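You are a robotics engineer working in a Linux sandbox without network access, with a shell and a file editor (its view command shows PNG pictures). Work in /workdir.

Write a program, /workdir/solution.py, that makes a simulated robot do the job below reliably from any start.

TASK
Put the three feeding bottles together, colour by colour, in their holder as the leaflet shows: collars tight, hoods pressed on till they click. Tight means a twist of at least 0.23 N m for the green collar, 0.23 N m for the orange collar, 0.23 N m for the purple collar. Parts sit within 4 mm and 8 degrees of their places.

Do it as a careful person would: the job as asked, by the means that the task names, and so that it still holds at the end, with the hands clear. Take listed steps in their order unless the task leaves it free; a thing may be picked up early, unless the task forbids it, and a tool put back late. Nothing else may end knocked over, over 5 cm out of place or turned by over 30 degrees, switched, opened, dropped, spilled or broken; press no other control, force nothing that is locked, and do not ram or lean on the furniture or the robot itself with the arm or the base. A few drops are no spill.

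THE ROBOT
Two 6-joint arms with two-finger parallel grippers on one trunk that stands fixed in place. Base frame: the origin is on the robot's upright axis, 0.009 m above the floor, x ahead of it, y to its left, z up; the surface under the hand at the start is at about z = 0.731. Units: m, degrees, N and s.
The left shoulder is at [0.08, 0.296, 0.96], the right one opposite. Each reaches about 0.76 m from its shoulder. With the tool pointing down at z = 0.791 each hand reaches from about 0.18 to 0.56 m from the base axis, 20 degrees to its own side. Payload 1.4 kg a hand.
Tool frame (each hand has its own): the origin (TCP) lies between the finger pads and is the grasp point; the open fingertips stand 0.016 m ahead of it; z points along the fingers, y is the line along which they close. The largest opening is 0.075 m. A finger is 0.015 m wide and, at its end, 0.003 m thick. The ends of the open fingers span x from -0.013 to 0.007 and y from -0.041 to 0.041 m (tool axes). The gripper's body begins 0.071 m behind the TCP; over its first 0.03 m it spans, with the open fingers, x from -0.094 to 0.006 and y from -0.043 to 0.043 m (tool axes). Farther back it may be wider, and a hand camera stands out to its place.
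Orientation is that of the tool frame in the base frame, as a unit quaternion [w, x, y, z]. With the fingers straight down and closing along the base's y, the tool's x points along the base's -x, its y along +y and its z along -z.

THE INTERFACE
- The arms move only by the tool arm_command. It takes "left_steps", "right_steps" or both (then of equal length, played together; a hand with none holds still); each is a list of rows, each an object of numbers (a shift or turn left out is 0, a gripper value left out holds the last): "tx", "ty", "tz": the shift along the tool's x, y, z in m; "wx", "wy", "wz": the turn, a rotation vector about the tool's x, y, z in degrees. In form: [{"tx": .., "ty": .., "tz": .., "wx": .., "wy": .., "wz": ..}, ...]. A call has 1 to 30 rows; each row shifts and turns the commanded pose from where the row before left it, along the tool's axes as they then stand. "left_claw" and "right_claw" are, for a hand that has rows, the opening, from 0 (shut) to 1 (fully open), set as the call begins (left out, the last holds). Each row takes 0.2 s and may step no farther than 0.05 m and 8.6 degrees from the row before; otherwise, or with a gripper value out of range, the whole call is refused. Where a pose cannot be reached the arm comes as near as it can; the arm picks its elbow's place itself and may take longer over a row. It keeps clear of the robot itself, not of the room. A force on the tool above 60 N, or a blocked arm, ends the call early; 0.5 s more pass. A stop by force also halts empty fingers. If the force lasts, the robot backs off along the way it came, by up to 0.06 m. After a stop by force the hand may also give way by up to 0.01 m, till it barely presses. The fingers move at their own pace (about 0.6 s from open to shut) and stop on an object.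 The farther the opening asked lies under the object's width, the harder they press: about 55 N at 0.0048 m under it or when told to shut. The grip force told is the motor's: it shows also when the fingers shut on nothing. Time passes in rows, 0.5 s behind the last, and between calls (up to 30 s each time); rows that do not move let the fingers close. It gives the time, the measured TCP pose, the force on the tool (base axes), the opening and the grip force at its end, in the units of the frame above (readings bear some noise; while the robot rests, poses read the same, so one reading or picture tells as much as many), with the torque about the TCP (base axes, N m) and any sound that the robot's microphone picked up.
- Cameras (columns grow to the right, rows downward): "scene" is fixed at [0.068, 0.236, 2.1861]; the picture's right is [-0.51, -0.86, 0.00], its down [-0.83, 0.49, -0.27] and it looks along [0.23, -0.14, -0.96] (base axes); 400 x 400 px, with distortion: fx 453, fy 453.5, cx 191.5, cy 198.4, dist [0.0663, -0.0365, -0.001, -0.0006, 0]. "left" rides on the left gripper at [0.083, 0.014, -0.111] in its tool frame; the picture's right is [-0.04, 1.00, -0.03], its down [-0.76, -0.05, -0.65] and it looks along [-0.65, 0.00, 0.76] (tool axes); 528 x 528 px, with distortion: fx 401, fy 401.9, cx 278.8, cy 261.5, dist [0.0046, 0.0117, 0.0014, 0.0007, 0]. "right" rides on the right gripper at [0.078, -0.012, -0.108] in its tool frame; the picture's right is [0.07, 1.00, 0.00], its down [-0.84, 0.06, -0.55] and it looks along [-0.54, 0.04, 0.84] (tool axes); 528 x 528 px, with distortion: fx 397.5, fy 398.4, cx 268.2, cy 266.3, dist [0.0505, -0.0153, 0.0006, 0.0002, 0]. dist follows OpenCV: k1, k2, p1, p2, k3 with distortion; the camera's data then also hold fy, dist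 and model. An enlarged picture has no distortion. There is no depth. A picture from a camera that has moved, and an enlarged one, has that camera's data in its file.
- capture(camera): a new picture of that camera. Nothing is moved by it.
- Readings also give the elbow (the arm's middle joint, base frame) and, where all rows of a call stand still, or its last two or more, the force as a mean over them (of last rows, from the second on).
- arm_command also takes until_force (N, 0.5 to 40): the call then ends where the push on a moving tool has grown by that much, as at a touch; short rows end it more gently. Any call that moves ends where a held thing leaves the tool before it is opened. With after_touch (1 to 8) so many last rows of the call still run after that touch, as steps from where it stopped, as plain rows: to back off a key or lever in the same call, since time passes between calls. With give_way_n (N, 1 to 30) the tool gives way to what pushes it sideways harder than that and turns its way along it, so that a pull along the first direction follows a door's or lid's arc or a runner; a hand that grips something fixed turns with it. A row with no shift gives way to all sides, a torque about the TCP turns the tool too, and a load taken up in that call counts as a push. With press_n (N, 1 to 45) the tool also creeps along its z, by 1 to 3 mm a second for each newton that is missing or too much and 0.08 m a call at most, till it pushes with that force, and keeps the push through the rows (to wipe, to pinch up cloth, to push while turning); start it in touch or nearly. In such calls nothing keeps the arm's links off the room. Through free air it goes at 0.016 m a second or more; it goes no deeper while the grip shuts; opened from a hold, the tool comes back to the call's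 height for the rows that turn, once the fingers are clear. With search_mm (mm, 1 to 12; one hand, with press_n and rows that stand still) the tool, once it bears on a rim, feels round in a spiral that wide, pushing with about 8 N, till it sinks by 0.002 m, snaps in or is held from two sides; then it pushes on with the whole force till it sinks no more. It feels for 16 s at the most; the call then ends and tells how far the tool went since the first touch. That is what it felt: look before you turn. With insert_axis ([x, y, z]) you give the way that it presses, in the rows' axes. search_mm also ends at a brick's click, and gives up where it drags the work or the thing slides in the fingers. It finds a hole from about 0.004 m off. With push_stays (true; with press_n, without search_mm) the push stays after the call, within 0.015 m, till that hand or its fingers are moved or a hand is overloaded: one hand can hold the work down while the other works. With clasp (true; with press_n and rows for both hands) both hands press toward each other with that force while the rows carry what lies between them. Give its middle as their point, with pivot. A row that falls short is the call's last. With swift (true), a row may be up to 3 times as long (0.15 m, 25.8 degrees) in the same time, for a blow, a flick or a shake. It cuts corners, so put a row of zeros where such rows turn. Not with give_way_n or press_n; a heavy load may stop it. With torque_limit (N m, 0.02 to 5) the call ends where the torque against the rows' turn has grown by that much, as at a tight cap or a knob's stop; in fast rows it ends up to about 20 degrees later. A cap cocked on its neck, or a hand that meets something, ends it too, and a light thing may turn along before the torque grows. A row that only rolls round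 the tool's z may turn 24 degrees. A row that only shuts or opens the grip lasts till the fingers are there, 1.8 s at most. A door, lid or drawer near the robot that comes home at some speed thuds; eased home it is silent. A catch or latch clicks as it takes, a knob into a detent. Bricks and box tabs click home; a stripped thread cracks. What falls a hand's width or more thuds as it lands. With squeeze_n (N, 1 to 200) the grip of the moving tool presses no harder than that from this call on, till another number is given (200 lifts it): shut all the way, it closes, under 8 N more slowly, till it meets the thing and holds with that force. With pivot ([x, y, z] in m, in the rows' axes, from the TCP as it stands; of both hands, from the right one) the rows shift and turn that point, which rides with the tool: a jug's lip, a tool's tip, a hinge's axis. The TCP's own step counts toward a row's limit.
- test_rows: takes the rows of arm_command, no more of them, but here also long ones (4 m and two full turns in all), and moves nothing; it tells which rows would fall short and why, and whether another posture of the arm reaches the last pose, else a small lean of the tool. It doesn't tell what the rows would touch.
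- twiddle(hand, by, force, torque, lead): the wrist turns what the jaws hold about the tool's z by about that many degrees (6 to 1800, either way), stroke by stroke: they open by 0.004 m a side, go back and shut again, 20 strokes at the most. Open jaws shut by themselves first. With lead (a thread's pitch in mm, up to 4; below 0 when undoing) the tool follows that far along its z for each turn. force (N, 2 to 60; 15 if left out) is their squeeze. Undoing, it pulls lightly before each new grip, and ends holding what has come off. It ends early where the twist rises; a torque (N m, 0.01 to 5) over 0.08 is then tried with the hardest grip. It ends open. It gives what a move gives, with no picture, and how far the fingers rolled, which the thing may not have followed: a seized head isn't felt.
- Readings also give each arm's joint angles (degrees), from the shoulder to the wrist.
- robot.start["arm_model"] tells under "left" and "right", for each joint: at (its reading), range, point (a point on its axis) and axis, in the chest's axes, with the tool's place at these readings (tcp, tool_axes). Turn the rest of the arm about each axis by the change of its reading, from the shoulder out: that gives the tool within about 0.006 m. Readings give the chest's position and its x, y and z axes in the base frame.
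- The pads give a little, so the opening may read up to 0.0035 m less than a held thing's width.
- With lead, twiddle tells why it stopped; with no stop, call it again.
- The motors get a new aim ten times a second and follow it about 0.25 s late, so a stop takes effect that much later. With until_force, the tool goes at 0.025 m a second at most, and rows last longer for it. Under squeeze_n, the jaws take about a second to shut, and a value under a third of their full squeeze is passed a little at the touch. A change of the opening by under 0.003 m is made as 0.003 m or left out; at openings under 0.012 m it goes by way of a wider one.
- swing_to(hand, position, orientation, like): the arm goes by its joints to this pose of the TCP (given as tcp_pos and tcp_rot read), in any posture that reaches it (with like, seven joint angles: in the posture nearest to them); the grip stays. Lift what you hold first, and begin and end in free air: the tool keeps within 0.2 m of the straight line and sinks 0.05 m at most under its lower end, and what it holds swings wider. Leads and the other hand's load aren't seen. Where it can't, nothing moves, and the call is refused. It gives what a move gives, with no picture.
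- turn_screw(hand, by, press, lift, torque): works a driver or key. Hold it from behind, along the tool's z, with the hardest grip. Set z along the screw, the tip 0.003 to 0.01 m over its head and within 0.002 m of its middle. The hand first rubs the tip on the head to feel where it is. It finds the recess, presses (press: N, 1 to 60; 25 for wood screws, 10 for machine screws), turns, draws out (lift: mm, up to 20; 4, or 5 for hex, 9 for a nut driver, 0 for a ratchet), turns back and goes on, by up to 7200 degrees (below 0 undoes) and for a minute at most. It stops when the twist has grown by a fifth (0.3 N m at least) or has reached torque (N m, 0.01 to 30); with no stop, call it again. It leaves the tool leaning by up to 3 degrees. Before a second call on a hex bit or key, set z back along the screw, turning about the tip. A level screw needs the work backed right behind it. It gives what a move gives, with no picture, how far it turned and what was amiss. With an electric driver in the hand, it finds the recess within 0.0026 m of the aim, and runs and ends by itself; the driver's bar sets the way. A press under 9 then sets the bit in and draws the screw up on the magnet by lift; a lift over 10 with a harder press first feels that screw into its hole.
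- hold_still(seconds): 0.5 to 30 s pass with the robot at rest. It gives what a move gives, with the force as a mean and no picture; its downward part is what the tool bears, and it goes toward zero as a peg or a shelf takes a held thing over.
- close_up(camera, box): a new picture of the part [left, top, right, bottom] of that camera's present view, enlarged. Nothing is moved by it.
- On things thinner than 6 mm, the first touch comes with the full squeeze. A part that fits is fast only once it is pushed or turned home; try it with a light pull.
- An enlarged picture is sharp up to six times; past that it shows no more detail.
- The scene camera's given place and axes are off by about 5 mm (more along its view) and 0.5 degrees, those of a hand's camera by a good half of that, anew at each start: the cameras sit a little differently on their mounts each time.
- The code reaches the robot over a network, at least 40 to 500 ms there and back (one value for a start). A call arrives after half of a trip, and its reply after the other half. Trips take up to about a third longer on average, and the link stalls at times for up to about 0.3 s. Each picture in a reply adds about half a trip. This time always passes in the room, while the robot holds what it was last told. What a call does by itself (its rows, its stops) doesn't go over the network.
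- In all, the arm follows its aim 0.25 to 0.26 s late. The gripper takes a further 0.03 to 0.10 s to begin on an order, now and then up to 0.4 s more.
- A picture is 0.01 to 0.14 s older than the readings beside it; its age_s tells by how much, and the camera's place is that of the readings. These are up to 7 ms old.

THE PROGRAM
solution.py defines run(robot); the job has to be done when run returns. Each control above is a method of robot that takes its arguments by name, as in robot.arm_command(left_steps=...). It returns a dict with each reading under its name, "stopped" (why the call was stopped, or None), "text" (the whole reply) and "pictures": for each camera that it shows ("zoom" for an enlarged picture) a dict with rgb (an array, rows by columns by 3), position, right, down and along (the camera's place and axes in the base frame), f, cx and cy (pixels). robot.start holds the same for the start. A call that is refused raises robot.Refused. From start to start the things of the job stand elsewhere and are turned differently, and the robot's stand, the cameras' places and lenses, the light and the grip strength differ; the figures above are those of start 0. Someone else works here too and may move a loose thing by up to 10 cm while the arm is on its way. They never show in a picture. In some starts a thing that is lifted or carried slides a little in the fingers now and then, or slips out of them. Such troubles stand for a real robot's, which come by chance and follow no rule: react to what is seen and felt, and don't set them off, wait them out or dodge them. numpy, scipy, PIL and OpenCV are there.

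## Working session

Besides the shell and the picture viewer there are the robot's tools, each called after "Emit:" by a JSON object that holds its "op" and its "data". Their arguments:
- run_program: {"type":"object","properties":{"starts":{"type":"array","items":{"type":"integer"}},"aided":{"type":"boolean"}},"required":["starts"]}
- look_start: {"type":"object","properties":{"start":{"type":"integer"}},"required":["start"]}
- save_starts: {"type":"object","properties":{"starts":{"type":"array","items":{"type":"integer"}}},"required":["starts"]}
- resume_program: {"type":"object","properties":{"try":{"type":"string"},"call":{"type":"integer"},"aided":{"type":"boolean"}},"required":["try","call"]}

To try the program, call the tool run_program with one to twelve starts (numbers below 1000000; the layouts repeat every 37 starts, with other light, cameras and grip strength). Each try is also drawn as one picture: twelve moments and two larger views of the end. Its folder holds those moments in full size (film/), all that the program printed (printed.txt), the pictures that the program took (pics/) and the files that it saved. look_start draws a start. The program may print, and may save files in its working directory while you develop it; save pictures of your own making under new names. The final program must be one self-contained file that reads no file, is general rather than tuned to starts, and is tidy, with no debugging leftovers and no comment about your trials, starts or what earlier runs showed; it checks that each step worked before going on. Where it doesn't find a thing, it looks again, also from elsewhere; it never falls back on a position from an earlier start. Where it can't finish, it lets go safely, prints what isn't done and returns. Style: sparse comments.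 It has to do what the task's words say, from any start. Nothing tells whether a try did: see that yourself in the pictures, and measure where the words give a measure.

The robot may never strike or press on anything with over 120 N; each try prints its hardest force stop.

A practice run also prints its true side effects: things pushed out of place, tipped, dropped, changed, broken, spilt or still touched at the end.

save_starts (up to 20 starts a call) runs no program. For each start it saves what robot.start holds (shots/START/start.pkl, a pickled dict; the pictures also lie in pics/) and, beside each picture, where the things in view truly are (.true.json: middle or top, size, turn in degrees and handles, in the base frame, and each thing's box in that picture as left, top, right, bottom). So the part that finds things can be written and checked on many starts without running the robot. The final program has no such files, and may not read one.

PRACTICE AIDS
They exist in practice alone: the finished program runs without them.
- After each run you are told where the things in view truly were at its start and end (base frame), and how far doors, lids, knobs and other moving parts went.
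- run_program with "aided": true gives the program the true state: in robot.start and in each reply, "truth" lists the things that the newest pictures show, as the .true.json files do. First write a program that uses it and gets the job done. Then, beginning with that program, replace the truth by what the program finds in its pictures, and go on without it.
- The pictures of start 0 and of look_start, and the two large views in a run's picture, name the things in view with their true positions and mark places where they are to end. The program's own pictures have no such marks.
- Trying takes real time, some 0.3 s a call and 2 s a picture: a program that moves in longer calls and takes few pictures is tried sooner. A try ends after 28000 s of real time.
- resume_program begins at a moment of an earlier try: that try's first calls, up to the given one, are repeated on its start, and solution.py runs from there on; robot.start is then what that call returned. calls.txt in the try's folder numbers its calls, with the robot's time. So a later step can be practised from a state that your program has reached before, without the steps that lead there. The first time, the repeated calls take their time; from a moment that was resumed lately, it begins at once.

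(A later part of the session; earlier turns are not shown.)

```bash
cd /workdir; cat src/e_look.py; cat dev/hooks.py
```

```text
# ---------------------------------------------------------------- looking and getting about

class Load:
    """A thing in a hand, and its pose T in the tool frame."""

    def __init__(self, thing, T):
        self.thing, self.T = thing, T


class Cell:
    """The two arms in their surroundings."""

    def __init__(self, robot):
        self.robot, self.world = robot, World()
        self.arms = self.left, self.right = Arm(robot, "left"), Arm(robot, "right")
        self.left.partner, self.right.partner = self.right, self.left
        self.troubles, self.dice = 0, np.random.default_rng(0)
        self.parts = {kind: [Thing(kind, "cream" if kind == "nipple" else c) for c in COLOURS]
                      for kind in ("ring",) + KINDS}
        self.stacks = [[ring] for ring in self.parts["ring"]]

    def whim(self, count=None):
        """A random extra cost, so that a step that has failed is tried in another way."""
        return 2 * max(self.troubles - 1, 0) * self.dice.random(count)

    def balls(self, arm, T, opening, load=None):
        own = hand_balls(opening)
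        if load:
            shape, s = load.thing.shape, self.world.scale
            rim = [(shape.radius * np.cos(a), shape.radius * np.sin(a), z) for a in np.arange(8) * np.pi / 4
                   for z in (0, shape.height / 2)] + [(0, 0, 0)]
            own = np.vstack([own, np.c_[apply(load.T, np.array(rim) * s), np.full(len(rim), 0.002)]])
        X = own[:, :3] @ np.swapaxes(T[..., :3, :3], -1, -2) + T[..., None, :3, 3]
        hand = np.concatenate([X, np.broadcast_to(own[:, 3:], X.shape[:-1] + (1,))], -1)
        return np.concatenate([hand, arm_balls(arm.base, inverse(arm.base, T))], -2)

    def clearance(self, arm, T, opening=OPEN, ignore=(), load=None):
        """The room round the arm; that to the beam under the shoulders counts as the robot reckons it."""
        q = np.median(arm.cal.joints(T).reshape(-1, 6), 0)
        reckoned = self.balls(arm, T @ inv(arm.cal.tool(q)) @ arm.tcp(q), opening, load)
        return np.minimum(gaps(self.world, self.balls(arm, T, opening, load), ignore),
                          box_gap(reckoned[..., :3], *BEAM) - reckoned[..., 3]).min(-1)

    def routes(self, arm, goal):
        """Joint paths to a posture, the direct one first, then over higher and nearer ways."""
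        def lifted(q, up, back):
            for share in (1, 0.7, 0.4, 0.2):
                T = arm.tcp(q)
                T[:3, 3] += share * (UP * up - back * np.r_[np.cos(q[0]), np.sin(q[0]), 0])
                via = inverse(arm.base, T)
                if slack(via) > -12 * DEG:
                    return np.clip(via, LOW, HIGH)
            return q

        yield arm.eased(arm.aim, goal)
        for up, back in ((0.04, 0), (0.08, 0.01), (0.12, 0.03), (0.1, 0.1), (0.18, 0.08), (0.24, 0.14)):
            stops = [arm.aim, lifted(arm.aim, up, back), lifted(goal, up, back), goal]
            yield [q for a, b in zip(stops, stops[1:]) for q in arm.eased(a, b)]

    def go(self, arm, T, opening=None, ignore=()):
        """Takes the tool through free air to the true pose T."""
        rated = []
        for path in self.routes(arm, arm.cal.joints(T) - arm.droop):
            poses = np.array([arm.cal.tool(q) for q in path])
            gap = self.clearance(arm, poses, max(opening or 0, arm.opening), ignore, arm.load)
            ends = [gap[i] - 0.003 + 0.15 * np.linalg.norm(poses[:, :2, 3] - poses[i, :2, 3], axis=1) for i in (0, -1)]
            spare = (gap - np.minimum(np.minimum(*ends), 0.03)).min()
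            if spare >= 0 and arm.allowed(path):
                return arm.travel(path, opening=opening)
            if spare < 0 < gap[2:].min(initial=1):
                rated.append((spare, path))
        for _, path in sorted(rated, key=lambda r: -r[0]):
            if arm.allowed(path):
                log('tight route', _)  #DEV
                return arm.travel(path, opening=opening)
        raise Trouble(f"no free way for the {arm.name} arm")

    def park(self, arm):
        heading = arm.side * 35 * DEG
        T = pose(arm.base + rot(UP * heading) @ [0.24, 0, 0.06], attitude(heading, 10 * DEG))
        if np.linalg.norm(arm.tool[:3, 3] - T[:3, 3]) > 0.05:
            self.go(arm, T)

    def snap(self, arm):
        view = View(self.world, arm.cal, self.robot.capture(camera=arm.name)["pictures"][arm.name], arm.opening,
                    arm.load)
        if arm.opening > 0.07 and len(arm.cal.tips) < 12:
            arm.cal.note_fingertips(*view.picture.fingertips(arm.cal.given_mount, arm.opening))
        return view

    def look(self, arm, reach=10):
        world, view = self.world, self.snap(arm)
        world.register(view, reach)
        if world.surveyed:
            seen = {t.place for t in view.matches}
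            groups = [[t for t in world.things if t.place is place]
                      for place in dict.fromkeys(t.place for t in view.missed) if place not in seen]
            if sum(world.recapture(view, group) for group in groups):
                world.register(view, reach)
            del world.views[world.surveyed:-24]
        arm.read, arm.play = view.read, view.play.x
        show(view)  #DEV
        return view

    def viewpoint(self, arm, point, distance, turn=0, tilt=15, roll=0):
        """A tool pose whose camera shows the point, as near to the wished distance and attitude as can be."""
        bearing = np.arctan2(*(point - arm.base)[1::-1])
        wishes = np.array([(d, a, b, c) for d in (1, 0.85, 0.7, 1.25, 1.6) for a in range(-90, 91, 15)
                           for b in range(-15, 51, 5) for c in {roll, roll / 2, 0}])
        mount = arm.cal.mount
        sight = mount[:3, :3] @ unit(np.array([0, -0.3, 1]))
        T = np.array([pose(point, attitude(bearing + a * DEG, b * DEG, c * DEG))
                      @ pose(-mount[:3, 3] - sight * d * distance) for d, a, b, c in wishes])
        low = (self.balls(arm, T, OPEN) @ [0, 0, 1, -1]).min(-1) - self.world.height(TRAY)
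        ok = (slack(arm.cal.joints(T)) > 2 * DEG) & (self.clearance(arm, T, load=arm.load) > 0.035)
        ok &= low > (0.15 if self.world.bench is not None else np.where(np.hypot(T[:, 0, 3], T[:, 1, 3]) > 0.5, 0.31, 0.2))
        if not ok.any():
            raise Trouble(f"the {arm.name} camera can't be brought to look there")
        cost = (((wishes - [1, turn, tilt, roll]) / [0.15, 30, 15, 40]) ** 2).sum(1)
        return T[np.argmin(np.where(ok, cost, np.inf))]

    def visit(self, arm, *wish, **more):
        try:
            self.go(arm, self.viewpoint(arm, *wish, **more), None if arm.load else OPEN)
        except Trouble as trouble:
            log('visit', trouble)  #DEV
            return False
        return True

    def lost(self, things):
        return [t for t in things if t not in self.world.things]

    def sightings(self, view, things):
        found = []
        for thing in {str(t): t for t in things}.values():
            level = HOLDER if thing.kind == "ring" else TRAY
            found += [(thing, view, match, level) for match in self.world.sweep(view, thing, thing.colour, level)]
        return found

    def adopt(self, sightings, things):
        """Enters the likeliest sighting of each lost thing into the map."""
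        world = self.world
        spots = [view.standing(t.shape, apply(match.T, t.shape.middle), level)[:3, 3] for t, view, match, level in sightings]
        support = [match.quality + 0.04 * min(3, sum(str(t) == str(like) and flat(p, spot) < 0.02 and m.quality > 0.58
                                                     for (t, _, m, _), p in zip(sightings, spots)))
                   for (like, _, match, _), spot in zip(sightings, spots)]
        used = []
        for i in np.argsort(support)[::-1]:
            like, view, match, level = sightings[i]
            thing = next((t for t in self.lost(things) if str(t) == str(like)), None)
            apart = all(flat(t.p, spots[i]) > 0.8 * (t.shape.radius + like.shape.radius) for t in world.things)
            if thing and apart and support[i] > 0.73 and not view.explains(like, match):
                world.put(thing, pose(spots[i]), level, 1.0)
                view.matches[thing] = match
                used.append(i)
                log('adopt', thing, thing.p, match.quality, support[i])  #DEV
        sightings[:] = [s for i, s in enumerate(sightings) if i not in used]
        world.adjust(3, 5)
        return bool(used)

    def scan(self, arm, things):
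        """Looks over the arm's side of the table till each of the things has been seen from two places."""
        world, views, sightings = self.world, [], []
        for bearing, far, turn in ((0, 0.3, 0), (-40, 0.38, 0), (-5, 0.45, 0), (-10, 0.2, 0), (-45, 0.55, 0),
                                   (30, 0.27, 0), (-40, 0.22, 0), (15, 0.5, 0), (5, 0.22, 60), (-20, 0.6, 0),
                                   (0, 0.42, 45), (-30, 0.45, -45), (25, 0.42, -45), (-25, 0.3, 45), (40, 0.45, 0)):
            point = np.r_[(arm.base + rot(UP * bearing * arm.side * DEG) @ [far, 0, 0])[:2], world.height(TRAY)]
            unsure = [t for t in things if sum(t in v.matches for v in views) < 2]
            if not self.lost(things):
                if not unsure:
                    return
                point, turn = unsure[0].middle, 30 * (len(views) % 3 - 1)
            if not self.visit(arm, point, 0.45 if self.lost(things) else 0.35, turn, 0):
                continue
            views.append(self.look(arm, 16 if any(v.matches for v in world.views if v.cal is arm.cal) else 40))
            for thing in world.things:
                if sum((thing in v.missed) - (thing in v.matches) for v in world.views) >= 0:
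                    log('doubt', thing)  #DEV
                    world.forget(thing)
            sightings += self.sightings(views[-1], self.lost(things))
            if self.adopt(sightings, things):
                for view in views:
                    world.register(view, 16)
        for thing in self.lost(things):
            fellows = [t.p for t in world.things if t.kind == thing.kind]
            if thing.kind == "ring" or not fellows:
                raise Trouble(f"the {thing} can't be found")
            thing.place = Unknown(np.mean(fellows, 0), [1.0] * 3)

    def calibrate(self, arm, things):
        """Looks at known things in very different postures, which brings out the arm's errors."""
        wishes = ((0.3, 45, 20, 0), (0.28, -45, 25, 0), (0.26, 0, 5, -60), (0.28, 0, 10, 60), (0.25, 0, 40, 0))
        for wish, group in zip(wishes, [things] * 3 + [self.parts["ring"]] * 2):
            if self.visit(arm, np.mean([t.middle for t in group], 0), *wish):
                self.look(arm, 16)
        for view in [v for v in self.world.views if v.cal is arm.cal]:
            self.world.register(view)

    def survey(self):
        world, parts = self.world, self.parts
        for arm in self.arms:
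            arm.anchor()
        for arm, things in ((self.left, parts["bottle"] + parts["nipple"]), (self.right, parts["collar"] + parts["hood"])):
            self.park(arm.partner)
            self.scan(arm, parts["ring"] + things)
            centre = parts["ring"][1].p
            world.bench = pose(centre, rot(UP * 0.7 * np.arctan2(centre[1], centre[0])))
            self.calibrate(arm, things)
        left, right = (np.median([t.p for t in parts[kind]], 0) for kind in ("nipple", "collar"))
        world.bench = pose(parts["ring"][1].p, rot(UP * np.arctan2(right[0] - left[0], left[1] - right[1])))
        self.aisle = (left + right) / 2
        world.surveyed = len(world.views)

    def sight(self, arm, things):
        """Whether one of the things is seen in its place, from here or else from farther off."""
        if any(t in self.world.views[-1].matches for t in things):
            return True
        back = arm.tool
        seen = self.visit(arm, things[-1].middle, 0.26) and set(things) & set(self.look(arm).matches)
        if seen:
            self.go(arm, back)
        return bool(seen)

    def viewer(self, point):
        """The free arm that is best placed to look at a point; the other one makes way."""
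        arm = min(self.arms, key=lambda a: bool(a.load) + abs(flat(point, a.base) - 0.35))
        self.park(arm.partner)
        return arm

    def likeliest(self, view, thing, T, riders):
        """The best match for a thing near a pose, also if it leans or is upside down."""
        shape, middle = thing.shape, apply(T, thing.shape.middle)
        others = [(rider, view.seen(pose(UP * rise) @ T)) for rider, rise in riders] + view.others()

        def tried(lean, toward):
            guess = view.seen(turned(T, T[:3, :3] @ rot(UP * toward * DEG) @ [lean * DEG, 0, 0], middle))
            match = view.picture.find(shape, thing.colour, guess, 50, others, 0.15)
            return view.picture.fit(shape, thing.colour, match.T, others, 0.15)

        best = tried(0, 0)
        if best.quality < 0.8 and thing.kind != "ring":
            leans = [(lean, a) for lean, step in ((18, 60), (38, 45), (180, 360)) for a in range(0, 360, step)]
            rival = max((tried(*lean) for lean in leans), key=lambda m: m.quality * min(1, m.shown / 0.5))
            best = rival if rival.quality > best.quality + 0.12 else best
        return best

    def examine(self, arm, thing, T, riders):
        """Checks a sighting from close by and enters the thing into the map if it holds."""
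        world, shape, sights = self.world, thing.shape, []
        for turn, tilt in ((-40, 10), (40, 10), (0, 35), (0, -5)):
            if len(sights) == 2 or not self.visit(arm, apply(T, shape.middle), 0.24, turn, tilt):
                continue
            view = self.look(arm)
            match = self.likeliest(view, thing, T, riders)
            log('examine', thing, match.quality, match.shown, view.placed(match.T)[:3, 3], view.placed(match.T)[:3, 2])  #DEV
            if match.quality > 0.55 and match.shown > 0.25:
                sights.append((view, match))
                T = view.placed(match.T)
            elif match.shown > 0.6 and match.quality < 0.4 and not sights:
                break
        if len(sights) < 2:
            return False
        axis = unit(sum(v.placed(m.T)[:3, 2] * m.shown for v, m in sights))
        world.put(thing, pose(T[:3, 3], np.eye(3) if axis[2] > np.cos(5 * DEG) else rot(swing(UP, axis))), None, 0.02)
        for view, match in sights:
            own = view.placed(match.T)[:3, :3]
            match.X = match.X @ (thing.R.T @ rot(swing(own[:, 2], thing.R[:, 2])) @ own).T
            view.matches[thing] = match
        world.adjust(3, 5)
        log('examined', thing, thing.p, thing.R[:, 2], [m.miss for _, m in sights], (thing.p[2] - world.height(TRAY)) * 1000); brief(thing.kind[-6:])  #DEV
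        twin = any(np.linalg.norm(t.middle - thing.middle) < 0.02 for t in world.things
                   if t is not thing and t.colour == thing.colour)
        if twin or max(m.miss for _, m in sights) > 2:
            world.forget(thing)
            return False
        level = min((TRAY, TABLE, HOLDER), key=lambda z: abs(world.height(z) - thing.p[2]))
        if thing.R[2, 2] == 1 and abs(world.height(level) - thing.p[2]) < 0.003:
            thing.level = level
        return True

    def hunt(self, thing, riders=()):
        """Searches for a thing that has been moved or has fallen, outward from where it last was."""
        world, last = self.world, np.r_[thing.middle[:2], self.world.height(TRAY) + 0.03]
        if thing.level == HOLDER and self.examine(self.viewer(last), thing, thing.T, riders):
            return
        lying = rot([0, (113 if thing.kind == "nipple" else 90) * DEG, 0])
        fallen = [rot(UP * a * DEG) @ lying for a in range(0, 360, 30)] + [rot([0, np.pi, 0])]
        level, postures = (HOLDER, [[np.eye(3)]]) if thing.kind == "ring" else (TRAY, [[np.eye(3)], fallen])
        around = [last + rot(UP * a * DEG) @ [far, 0, 0] for far, step in ((0.12, 90), (0.28, 45))
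                  for a in range(0, 360, step)]
        for point, distance, turn, tilt in ([(last, 0.36, 0, 0), (last, 0.36, 50, -10), (last, 0.36, -50, -10)]
                                            + [(p, 0.4, 0, -5) for p in around]):
            arm = self.viewer(point)
            if not self.visit(arm, point, distance, turn, tilt):
                continue
            view = self.look(arm)
            for attitudes in postures:
                for key in (thing.colour, None):
                    matches = world.sweep(view, thing, key, level, attitudes, riders)
                    log('hunt', thing, len(attitudes), key, [(round(float(m.quality), 2), view.placed(m.T)[:3, 3]) for m in matches])  #DEV
                    for match in sorted(matches, key=lambda m: -m.quality)[:2]:
                        if self.examine(arm, thing, view.placed(match.T), riders):
                            return
            brief(thing.kind[-6:])  #DEV
        raise Trouble(f"the {thing} can't be found")



import pickle, time, io, os, traceback
np.set_printoptions(precision=3, suppress=True, linewidth=220)
_LOG = open('log.txt', 'w'); _R = None
def log(*a):
    print(f'[{_R.n} {_R.clock}]', *[round(float(x), 4) if isinstance(x, (float, np.floating)) else (np.round(x, 1) if isinstance(x, np.ndarray) and np.abs(x).max() > 5 else np.round(x, 2) if isinstance(x, np.ndarray) and (len(x) != 3 or np.abs(x).max() > 1) else x) for x in a], file=_LOG, flush=True)
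class Rec:
    def __init__(s, robot):
        s.r, s.n, s.clock, s.calls, s.start, s.Refused = robot, 0, 0, [], robot.start, robot.Refused
        s.truth = robot.start.get('truth'); s.n0 = 0
    def __getattr__(s, name):
        def call(**k):
            s.n += 1
            try: r = getattr(s.r, name)(**k)
            except s.Refused as e:
                log('REFUSED', name, e); s.calls.append((name, k, e.args)); raise
            s.clock = r.get('clock', s.clock); s.truth = r.get('truth') or s.truth
            s.calls.append((name, k, {**r, 'pictures': {c: {**p, 'rgb': None} for c, p in r['pictures'].items()}}))
            extra = [l for l in r['text'].split('\n') if l and not l.startswith(('left_', 'right_', 'chest', 'clock', 'taken', 'stops so far')) and 'joints allow' not in l and 'of its own' not in l]
            if (extra or r['stopped']) and (name != 'test_rows' or 'short' in r['text']): log('>>', name, r['stopped'], extra)
            return r
        return call
def show(view):
    view.n = _R.n
    log('view', ' '.join(f'{t.colour[0]}{t.kind[0]}:{m.quality:.2f}' + (f'/{m.miss:.1f}' if t in view.matches else f'!{m.shown:.1f}') for t, m in view.fits.items()), view.play.x / DEG)
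def st(arm, tag, T=None):
    t = arm.tool
    log(tag, *(('err', (t[:3, 3] - T[:3, 3]) * 1000, np.round(rotvec(t[:3, :3] @ T[:3, :3].T) / DEG, 1)) if T is not None else ()), 'gap %.3f' % np.linalg.norm((arm.tcp(arm.aim) - arm.tcp(arm.read))[:3, 3]), 'F', arm.force, 'M', arm.moment, 'open', round(arm.opening * 1000, 1), arm.reply[arm.name + '_finger_force'])
def brief(*names):
    out = []
    for x in _R.truth or []:
        if any(n in x['name'] for n in names): out.append(f"{x['name'].split()[-1]} {x['centre'][:2]} z{x['foot_top_z'][0]} yaw{x['yaw']} tilt{x['tilt']} ")
    if out: log('   T', *out)
_KEPT = []
def keep(cell, arm, thing, T):
    _KEPT.append((_R.n, thing.kind, thing.colour, T, arm.cal.mount, cell.world.scale, np.median(arm.cal.casts[:12], 0), arm.tool)); brief(thing.kind if thing.kind == 'nipple' else thing.colour + (' feed' if thing.kind == 'bottle' else ' ' + thing.kind))
def truths():
    out = []
    for x in _R.truth or []:
        n = x['name'].split(); c = np.array(x['centre'])
        if n[-1] == 'holder':
            a = np.radians(x['yaw']); out += [('ring', col, c + k * .078 * x['size'][0] / .232 * np.array([np.cos(a), np.sin(a), 0]), x) for k, col in zip((-1, 0, 1), COLOURS)]
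        else: out.append((n[-1], n[0].replace('silicone', 'cream'), c, x))
    return out
def report(cell):
    w = cell.world; log('scale*232', w.scale * 232, [x['size'][0] for k, c, p, x in truths() if k == 'ring'][:1], 'tray z', w.height(TRAY), 'views', len(w.views), [len(v.matches) for v in w.views])
    for a in cell.arms:
        x = a.cal.error.x; log(a.name, 'off', x[:6] / DEG, 'base', x[6:9] * 1000, x[9:12] / DEG, 'sag', x[12:14] / DEG, 'mount', x[14:17] * 1000, x[17:] / DEG, 'tips', len(a.cal.tips), a.cal.error.prior[14:17] * 1000, np.std(a.cal.tips, 0) * 1000)
    for t in w.things:
        ms = [v.matches[t] for v in w.views if t in v.matches]
        log(t, t.middle, len(ms), np.median([m.quality for m in ms] or [0]), np.median([m.miss for m in ms] or [0]))
class _P(pickle.Pickler):
    def persistent_id(s, o):
        if o is _R: return 'robot'
        if isinstance(o, type) and globals().get(o.__name__) is o and o.__module__ == __name__: return 'class ' + o.__name__
        if isinstance(o, Shape): return 'shape ' + [k for k, v in SHAPES.items() if v is o][0]
class _U(pickle.Unpickler):
    def persistent_load(s, i):
        return _R if i == 'robot' else globals()[i[6:]] if i[0] == 'c' else SHAPES[i[6:]]
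def checkpoint(cell, tag):
    for v in cell.world.views[:-1]: v.picture.img = v.picture.free = None; v.picture.slopes = {}
    _P(open(f'ck_{_R.n}_{tag}.pkl', 'wb')).dump((cell, _R.n)); log('CHECKPOINT', tag)
def restore(path):
    cell, _R.n = _U(open(path, 'rb')).load(); _R.n0 = _R.n
    if 'Job' in globals(): cell.__class__ = Job
    for a in cell.arms:
        a.cal.__dict__.setdefault('casts', [])
        if not hasattr(a, 'sent'): a.note(_R.start); a.anchor(); a.droop = np.array([0, .1, .1, .1, 0, 0]) * DEG
    return cell
_run = run
def run(robot):
    global _R
    _R = Rec(robot); t0 = time.process_time()
    try: (experiment if 'experiment' in globals() else _run)(_R)
    except Exception: log(traceback.format_exc()); print('CRASH')
    finally:
        log('cpu', time.process_time() - t0)
        pickle.dump(_KEPT, open('kept.pkl', 'wb'))
        pickle.dump((robot.start, _R.n0, _R.calls), open('calls.pkl', 'wb'))
```

```bash
cd /workdir; cat src/c_world.py; cat src/a_geometry.py
```

```text
# ---------------------------------------------------------------- the map and the arms' true geometry

TRAY, TABLE, HOLDER = 0.0, -0.004, 0.0043
PLAY = np.array([0.2, 0.1, 0.08, 0.12, 0.15, 0.12]) * DEG


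class Unknown:
    """Numbers to be estimated, with the spread of their prior."""

    def __init__(self, value, spread):
        self.x = np.array(value, float)
        self.prior, self.spread = self.x.copy(), np.array(spread, float)


class Thing:
    """A part or a ring of the holder. With a level it stands upright; a ring and its parts share one place."""

    def __init__(self, kind, colour):
        self.kind, self.colour, self.fast = kind, colour, False
        self.place, self.rise, self.R, self.level = None, 0.0, np.eye(3), None

    def __str__(self):
        return self.kind if self.kind == "nipple" else f"{self.colour} {self.kind}"

    @property
    def shape(self):
        return SHAPES[self.kind]

    @property
    def p(self):
        return self.place.x + UP * self.rise

    @property
    def T(self):
        return pose(self.p, self.R)

    @property
    def middle(self):
        return apply(self.T, self.shape.middle)


class Calibration:
    """How an arm truly stands at given readings: joint offsets, base shift and turn, sag and camera mount."""

    def __init__(self, base, mount):
        self.base, self.given_mount, self.tips, self.casts = base, mount, [], []
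        self.error = Unknown(np.zeros(20), np.r_[np.array([1, 1, 1.5, 3, 3, 3]) * DEG, [0.01] * 3,
                                                 np.array([0.4, 1.2, 0.2]) * DEG, np.array([0.04, 0.25]) * DEG,
                                                 [0.003] * 3, [0.4 * DEG] * 3])
        self.error.x[12:14] = self.error.prior[12:14] = np.array([0.05, 0.45]) * DEG

    def note_fingertips(self, shift, sure):
        if sure > 0.8 and np.abs(shift).max() < 0.012:
            self.tips.append(shift)
            self.error.prior[14:17] = np.median(self.tips, 0)
            self.error.spread[14:17] = 0.0006 if len(self.tips) > 2 else 0.002

    @property
    def mount(self):
        return pose(self.error.x[14:17], rot(self.error.x[17:20])) @ self.given_mount

    @property
    def stand(self):
        return pose(self.error.x[6:9]) @ turned(np.eye(4), self.error.x[9:12], self.base)

    def loads(self, q):
        return gravity_torque(self.base, q)[:, None] * np.repeat(np.eye(2), 3, 0)

    def offsets(self, q):
        return self.error.x[:6] + self.loads(q) @ self.error.x[12:14]

    def tool(self, q):
        return self.stand @ chain(self.base, q + self.offsets(q))[0]

    def joints(self, T):
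        """The readings at which the tool truly has the pose T (or each of many similar poses)."""
        q = inverse(self.base, inv(self.stand) @ T)
        return q - self.offsets(np.median(q.reshape(-1, 6), 0))

    def camera(self, q):
        """The camera's pose, and its shift and turn (own axes) by the errors and by the joints' play."""
        tool, points, axes = chain(self.base, q + self.offsets(q))
        C = tool @ self.mount

        def turn(axes, points):
            return np.c_[np.cross(axes, C[:3, 3] - points) @ C[:3, :3], axes @ C[:3, :3]].T

        def shift(axes):
            return np.c_[axes @ C[:3, :3], 0 * axes].T

        joints, own = turn(axes, points), tool[:3, :3].T
        return self.stand @ C, np.hstack([joints, shift(np.eye(3)), turn(np.eye(3), self.base),
                                          joints @ self.loads(q), shift(own), turn(own, tool[:3, 3]), joints])


class View:
    """A picture with the posture that it was taken in and the landmarks matched in it."""

    def __init__(self, world, cal, pic, opening, load):
        self.world, self.cal, self.load = world, cal, load
        self.read = inverse(cal.base, camera_pose(pic) @ inv(cal.given_mount))
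        cal.casts.append(colour_cast(pic["rgb"]))
        self.picture = Picture(pic, cal.mount, opening, np.median(cal.casts[:12], 0))
        self.play = Unknown(np.zeros(6), PLAY)
        self.matches, self.missed = {}, []

    @property
    def tool(self):
        return self.cal.tool(self.read + self.play.x)

    @property
    def camera(self):
        return self.tool @ self.cal.mount

    def seen(self, T):
        T = inv(self.camera) @ T
        return pose(T[:3, 3] / self.world.scale, T[:3, :3])

    def placed(self, T):
        return self.camera @ pose(T[:3, 3] * self.world.scale, T[:3, :3])

    def on_level(self, x, z):
        """Where the line of sight through x meets the height z."""
        C = self.camera
        d = C[:3, :3] @ unit(x)
        return C[:3, 3] + d * (z - C[2, 3]) / min(d[2], -0.05)

    def standing(self, shape, x, level, R=np.eye(3)):
        """The pose of a shape that rests on a level, if its middle is seen toward x."""
        s = self.world.scale
        return pose(self.on_level(x, self.world.height(level) + shape.depth(R) * s) - R @ shape.middle * s, R)

    def others(self, but=None):
        held = [(self.load.thing.shape, self.tool @ self.load.T)] if self.load and self.load.thing is not but else []
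        return [(shape, self.seen(T)) for shape, T in [(t.shape, t.T) for t in self.world.things if t is not but] + held]

    def explains(self, like, match, share=1.0):
        """Whether the colour of a match belongs to another thing that is known."""
        sight = unit(apply(match.T, like.shape.painted.mean(0)))
        alike = [t for t in self.world.things if t.colour == like.colour or (like.kind, t.kind) == ("nipple", CLOSED)]
        return any(np.linalg.norm(np.cross(sight, apply(self.seen(t.T), t.shape.painted)), axis=1).min()
                   < share * t.shape.radius for t in alike)


class World:
    def __init__(self):
        self.common = Unknown([1.0, 0.745], [0.06, 0.02])
        self.things, self.views = [], []
        self.bench, self.surveyed = None, 0

    @property
    def scale(self):
        return self.common.x[0]

    def height(self, level):
        return self.common.x[1] + level * self.scale

    def remove(self, thing):
        """Takes a thing off the map; the views so far keep it as it stood."""
        former = copy.copy(thing)
        for view in self.views:
            if thing in view.matches:
                view.matches[former] = view.matches.pop(thing)
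        self.things = [t for t in self.things if t is not thing]

    def forget(self, thing):
        """Strikes out a thing that was seen by mistake."""
        for view in self.views:
            view.matches.pop(thing, None)
            view.missed = [t for t in view.missed if t is not thing]
        self.remove(thing)

    def put(self, thing, T, level=None, spread=0.002):
        self.remove(thing)
        thing.place, thing.rise, thing.level = Unknown(T[:3, 3], [spread] * 3), 0.0, level
        thing.R = T[:3, :3] if level is None else np.eye(3)
        self.things.append(thing)

    def mount(self, thing, ring, rise):
        self.put(thing, ring.T, HOLDER)
        thing.place, thing.rise = ring.place, rise

    def loosen(self, things):
        """Frees things that may have shifted a little from the views so far."""
        for place in dict.fromkeys(t.place for t in things):
            fresh = Unknown(place.x, [0.003] * 3)
            for thing in [t for t in self.things if t.place is place]:
                self.remove(thing)
                thing.place = fresh
                self.things.append(thing)

    def adjust(self, rounds=2, tolerance=1.0):
        """Bundle adjustment of the landmarks, the scale and both arms over all views."""
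        levels = {t.place: t.level for v in self.views for t in v.matches}
        unknowns = [self.common, *dict.fromkeys(v.cal.error for v in self.views), *levels,
                    *(v.play for v in self.views)]
        ends = np.cumsum([len(u.x) for u in unknowns])
        index = {u: np.arange(e - len(u.x), e) for u, e in zip(unknowns, ends)}
        for _ in range(rounds):
            H = np.diag(np.concatenate([u.spread ** -2 for u in unknowns]))
            g = np.concatenate([(u.x - u.prior) / u.spread ** 2 for u in unknowns])
            for place, level in levels.items():
                if level is None:
                    continue
                i = np.r_[index[place][2], 0, 1]
                J = np.array([1, -level, -1]) / 0.0003
                r = (place.x[2] - self.height(level)) / 0.0003
                w = 1 / (1 + (r / 4 / tolerance) ** 2)
                H[np.ix_(i, i)] += w * np.outer(J, J)
                g[i] += w * J * r
            for v in self.views:
                C, moves = v.cal.camera(v.read + v.play.x)
                for t, match in v.matches.items():
                    T = inv(C) @ t.T
                    T[:3, 3] /= self.scale
                    r, J = v.picture.misses(match, T)
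                    match.miss = np.sqrt(np.average(r * r, weights=match.w))
                    Hm, gm = normal_equations(J, r, match.w)
                    D = np.zeros((6, 30))
                    D[:3, :26] = np.cross(T[:3, 3], moves[3:].T).T - moves[:3] / self.scale
                    D[3:, :26] = -moves[3:]
                    D[:3, 26:] = np.c_[C[:3, :3].T, -T[:3, 3]] / self.scale
                    i = np.r_[index[v.cal.error], index[v.play], index[t.place], 0]
                    w = 0.5 / (1 + (match.miss / tolerance) ** 2)
                    H[np.ix_(i, i)] += w * D.T @ Hm @ D
                    g[i] += w * D.T @ gm
            step = np.linalg.solve(H, g)
            for u in unknowns:
                u.x = u.x - step[index[u]]

    def register(self, view, reach=10):
        """Matches the landmarks where they are expected in a view and adjusts everything to it."""
        picture, things, others = view.picture, self.things, view.others()
        marks = [i for i, t in enumerate(things) if picture.visible(*others[i])[-1] > 0.25]
        if marks:
            total = sum(picture.scores(things[i].shape, things[i].colour, others[i][1], reach,
                                       others[:i] + others[i + 1:]) for i in marks)
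            by = 2 * (np.array(cv2.minMaxLoc(cv2.GaussianBlur(total, (0, 0), reach / 12))[3]) - reach)
            turn = picture.shift(np.mean([unit(others[i][1][:3, 3]) for i in marks], 0), by * (total.max() > 0.03))
            others[:len(things)] = [(shape, turn @ T) for shape, T in others[:len(things)]]
        fits = {things[i]: picture.fit(things[i].shape, things[i].colour, others[i][1], others[:i] + others[i + 1:],
                                       reaches=(reach / 2, 3, 2, 2)) for i in marks}
        view.fits = fits  #DEV
        matches = {t: m for t, m in fits.items() if m.quality > 0.5 and m.quality * m.shown > 0.15}
        filled = {t.place for t in matches if t.kind != "ring"}
        matches = {t: m for t, m in matches.items() if t.kind != "ring" or t.place not in filled}
        if view not in self.views:
            self.views.append(view)
        view.matches = matches
        self.adjust(1, 5)
        self.adjust(2)
        shifted = [t for t, m in matches.items() if m.miss > 0.9 and m.quality > 0.7]
        if shifted and self.surveyed:
            view.matches = {}
            self.loosen(shifted)
            view.matches = matches
            self.adjust(1, 5)
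            self.adjust(2)
        for v in self.views:
            v.matches = {t: m for t, m in v.matches.items() if m.miss < 1.5}
        view.missed = [t for t, m in fits.items() if m.quality < 0.45 and m.shown > 0.5]

    def recapture(self, view, things):
        """Follows things that share a place to where a view shows them, if that is close by."""
        picture, shifts = view.picture, []
        for t in things:
            T, middle = view.seen(t.T), apply(t.T, t.shape.middle * self.scale)
            reach = min(40, int(4 / np.linalg.norm(T[:3, 3])))
            shifts += [view.on_level(apply(G, t.shape.middle), middle[2]) - middle for key in (t.colour, None)
                       for score, G in picture.peaks(t.shape, key, T, reach, view.others(t)) if score > 0.05]
        place, start = things[0].place, things[0].place.x

        def quality(shift):
            place.x = start + shift
            fits = [picture.fit(t.shape, t.colour, view.seen(t.T), view.others(t)) for t in things]
            place.x = start
            return max(m.quality * min(1, m.shown / 0.4) for m in fits)

        best, shift = max(((quality(s), s) for s in shifts if np.linalg.norm(s) < 0.025), key=lambda r: r[0],
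                          default=(0, 0))
        log('recapture', things[-1], best, shift * 1000)  #DEV
        if best > 0.6:
            self.loosen(things)
            things[0].place.x = things[0].place.prior = start + shift
        return best > 0.6

    def sweep(self, view, thing, key, level, attitudes=(np.eye(3),), riders=()):
        """Searches a whole view for a thing; riders are shapes that stand on it, with their heights."""
        picture, shape, peaks, taken, found = view.picture, thing.shape, [], [], []
        grid = np.array([(u, v) for u in range(44, picture.size[0], 88) for v in range(44, picture.size[1], 88)])
        for T in (view.standing(shape, ray, level, R) for ray in picture.rays(grid) for R in attitudes):
            if flat(T[:3, 3], view.camera[:3, 3]) < 0.6:
                peaks += picture.peaks(shape, key, view.seen(T), 28, count=3)
        for score, T in sorted(peaks, key=lambda p: -p[0]):
            if score < 0.06 or len(taken) == 7 + 2 * len(attitudes):
                break
            if view.explains(thing, Match(T), 0.5):
                continue
            T = view.standing(shape, apply(T, shape.middle), level, view.placed(T)[:3, :3])
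            if all(flat(T[:3, 3], S[:3, 3]) > 0.012 or T[:3, 2] @ S[:3, 2] < 0.99 for S in taken):
                taken.append(T)
                others = [(rider, view.seen(pose(UP * rise) @ T)) for rider, rise in riders] + view.others()
                match = picture.fit(shape, thing.colour, view.seen(T), others, 0.04 if abs(T[2, 2]) > 0.99 else 0.2)
                T = view.standing(shape, apply(match.T, shape.middle), level, T[:3, :3])
                size = np.linalg.norm(view.seen(T)[:3, 3]) / np.linalg.norm(match.T[:3, 3])
                if match.quality > 0.5 and match.shown > (0.3 if riders else 0.5) and 0.85 < size < 1.17:
                    found.append(match)
        return [match for match in found if not view.explains(thing, match, 0.7)]
"""Assembles three feeding bottles in their holder: bottles, nipples, collars, hoods."""
import copy
from collections import namedtuple
from contextlib import suppress

import cv2
import numpy as np
from scipy.ndimage import gaussian_filter1d, uniform_filter1d
from scipy.spatial.transform import Rotation

DEG = np.pi / 180
UP = np.array([0.0, 0.0, 1.0])
COLOURS = ("green", "orange", "purple")
KINDS = ("bottle", "nipple", "collar", "hood")
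CLOSED = "closed bottle"


class Trouble(Exception):
    """A step did not work."""


# ---------------------------------------------------------------- geometry

def unit(v):
    return v / np.maximum(np.linalg.norm(v, axis=-1, keepdims=True), 1e-12)


def rot(v):
    return cv2.Rodrigues(np.asarray(v, float))[0]


def rotvec(R):
    return Rotation.from_matrix(R).as_rotvec()


def pose(p=(0, 0, 0), R=np.eye(3)):
    T = np.eye(4)
    T[:3, :3], T[:3, 3] = R, p
    return T


def inv(T):
    return pose(-T[:3, :3].T @ T[:3, 3], T[:3, :3].T)


def apply(T, X):
    return np.asarray(X) @ T[:3, :3].T + T[:3, 3]


def turned(T, w, about):
    """T turned by the rotation vector w about a point."""
    return pose(about - rot(w) @ about, rot(w)) @ T


def swing(a, b):
    """The shortest rotation vector that takes direction a to b."""
    c = np.cross(a, b)
    n = np.linalg.norm(c)
    if n < 1e-9:
        return np.zeros(3) if a @ b > 0 else np.pi * unit(np.cross(a, [1, 0.3, 0]))
    return c / n * np.arctan2(n, a @ b)


def flat(a, b):
    return np.hypot(a[0] - b[0], a[1] - b[1])


# ---------------------------------------------------------------- kinematics

FLIP = np.diag([-1.0, 1.0, -1.0])
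LINKS = np.array([[0, 0, 0], [0.02, 0, 0], [0, 0, 0.264], [0.245, 0, 0.06], [0, 0, -0.074], [0, 0, 0]])
AXES = np.eye(3)[[2, 1, 1, 1, 0, 2]]
ZERO = np.array([0, 0, 90, 90, 0, 0]) * DEG
TOOL = pose([-0.044, 0, -0.1663], FLIP)
LOW = np.array([-120, -60, 35, -85, -85, -115]) * DEG
HIGH = np.array([120, 110, 160, 86, 85, 115]) * DEG


def chain(base, q):
    """The tool pose, and a point and the direction of each joint's axis."""
    T, points, axes = pose(base), [], []
    for link, axis, angle in zip(LINKS, AXES, q - ZERO):
        T = T @ pose(link, rot(axis * angle))
        points.append(T[:3, 3])
        axes.append(T[:3, :3] @ axis)
    return T @ TOOL, np.array(points), np.array(axes)


def inverse(base, T):
    """Joint angles for one or many tool poses."""
    W = T @ inv(TOOL)
    x, y, z = np.moveaxis(W[..., :3, 3] - base, -1, 0)
    yaw = np.arctan2(y, x)
    c, s = np.cos(yaw)[..., None], np.sin(yaw)[..., None]
    out, side = c * W[..., 0, :3] + s * W[..., 1, :3], c * W[..., 1, :3] - s * W[..., 0, :3]
    pitch = np.arctan2(out[..., 2], W[..., 2, 2])
    r = np.hypot(x, y) - LINKS[1, 0] - LINKS[4, 2] * np.sin(pitch)
    z = z - LINKS[4, 2] * np.cos(pitch)
    a, b = LINKS[2, 2], np.linalg.norm(LINKS[3])
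    bend = np.arccos(np.clip((r * r + z * z - a * a - b * b) / (2 * a * b), -1, 1))
    shoulder = np.arctan2(r, z) - np.arctan2(b * np.sin(bend), a + b * np.cos(bend))
    elbow = bend + np.arctan2(LINKS[3, 2], LINKS[3, 0])
    return np.stack([yaw, shoulder, elbow, pitch + np.pi - shoulder - elbow,
                     -np.arcsin(np.clip(side[..., 2], -1, 1)), np.arctan2(side[..., 0], side[..., 1])], -1)


def slack(q):
    return np.minimum(q - LOW, HIGH - q).min(-1)


def jacobian(base, q):
    T, points, axes = chain(base, q)
    return np.vstack([np.cross(axes, T[:3, 3] - points).T, axes.T])


def gravity_torque(base, q):
    T, points, axes = chain(base, q)
    centres = np.vstack([(points[:-1] + points[1:]) / 2, apply(T, [-0.035, 0, -0.095])])
    weights = np.triu(np.ones((6, 6))) * [0, 12, 9, 4.5, 4, 6]
    return -np.cross(axes, weights @ centres - weights.sum(1)[:, None] * points)[:, 2]


def attitude(heading, tilt, roll=0.0):
    """Fingers down, leaning forward by tilt toward the heading; they close level if roll is 0."""
    return rot(UP * heading) @ rot([0, -tilt, 0]) @ FLIP @ rot(UP * roll)
```

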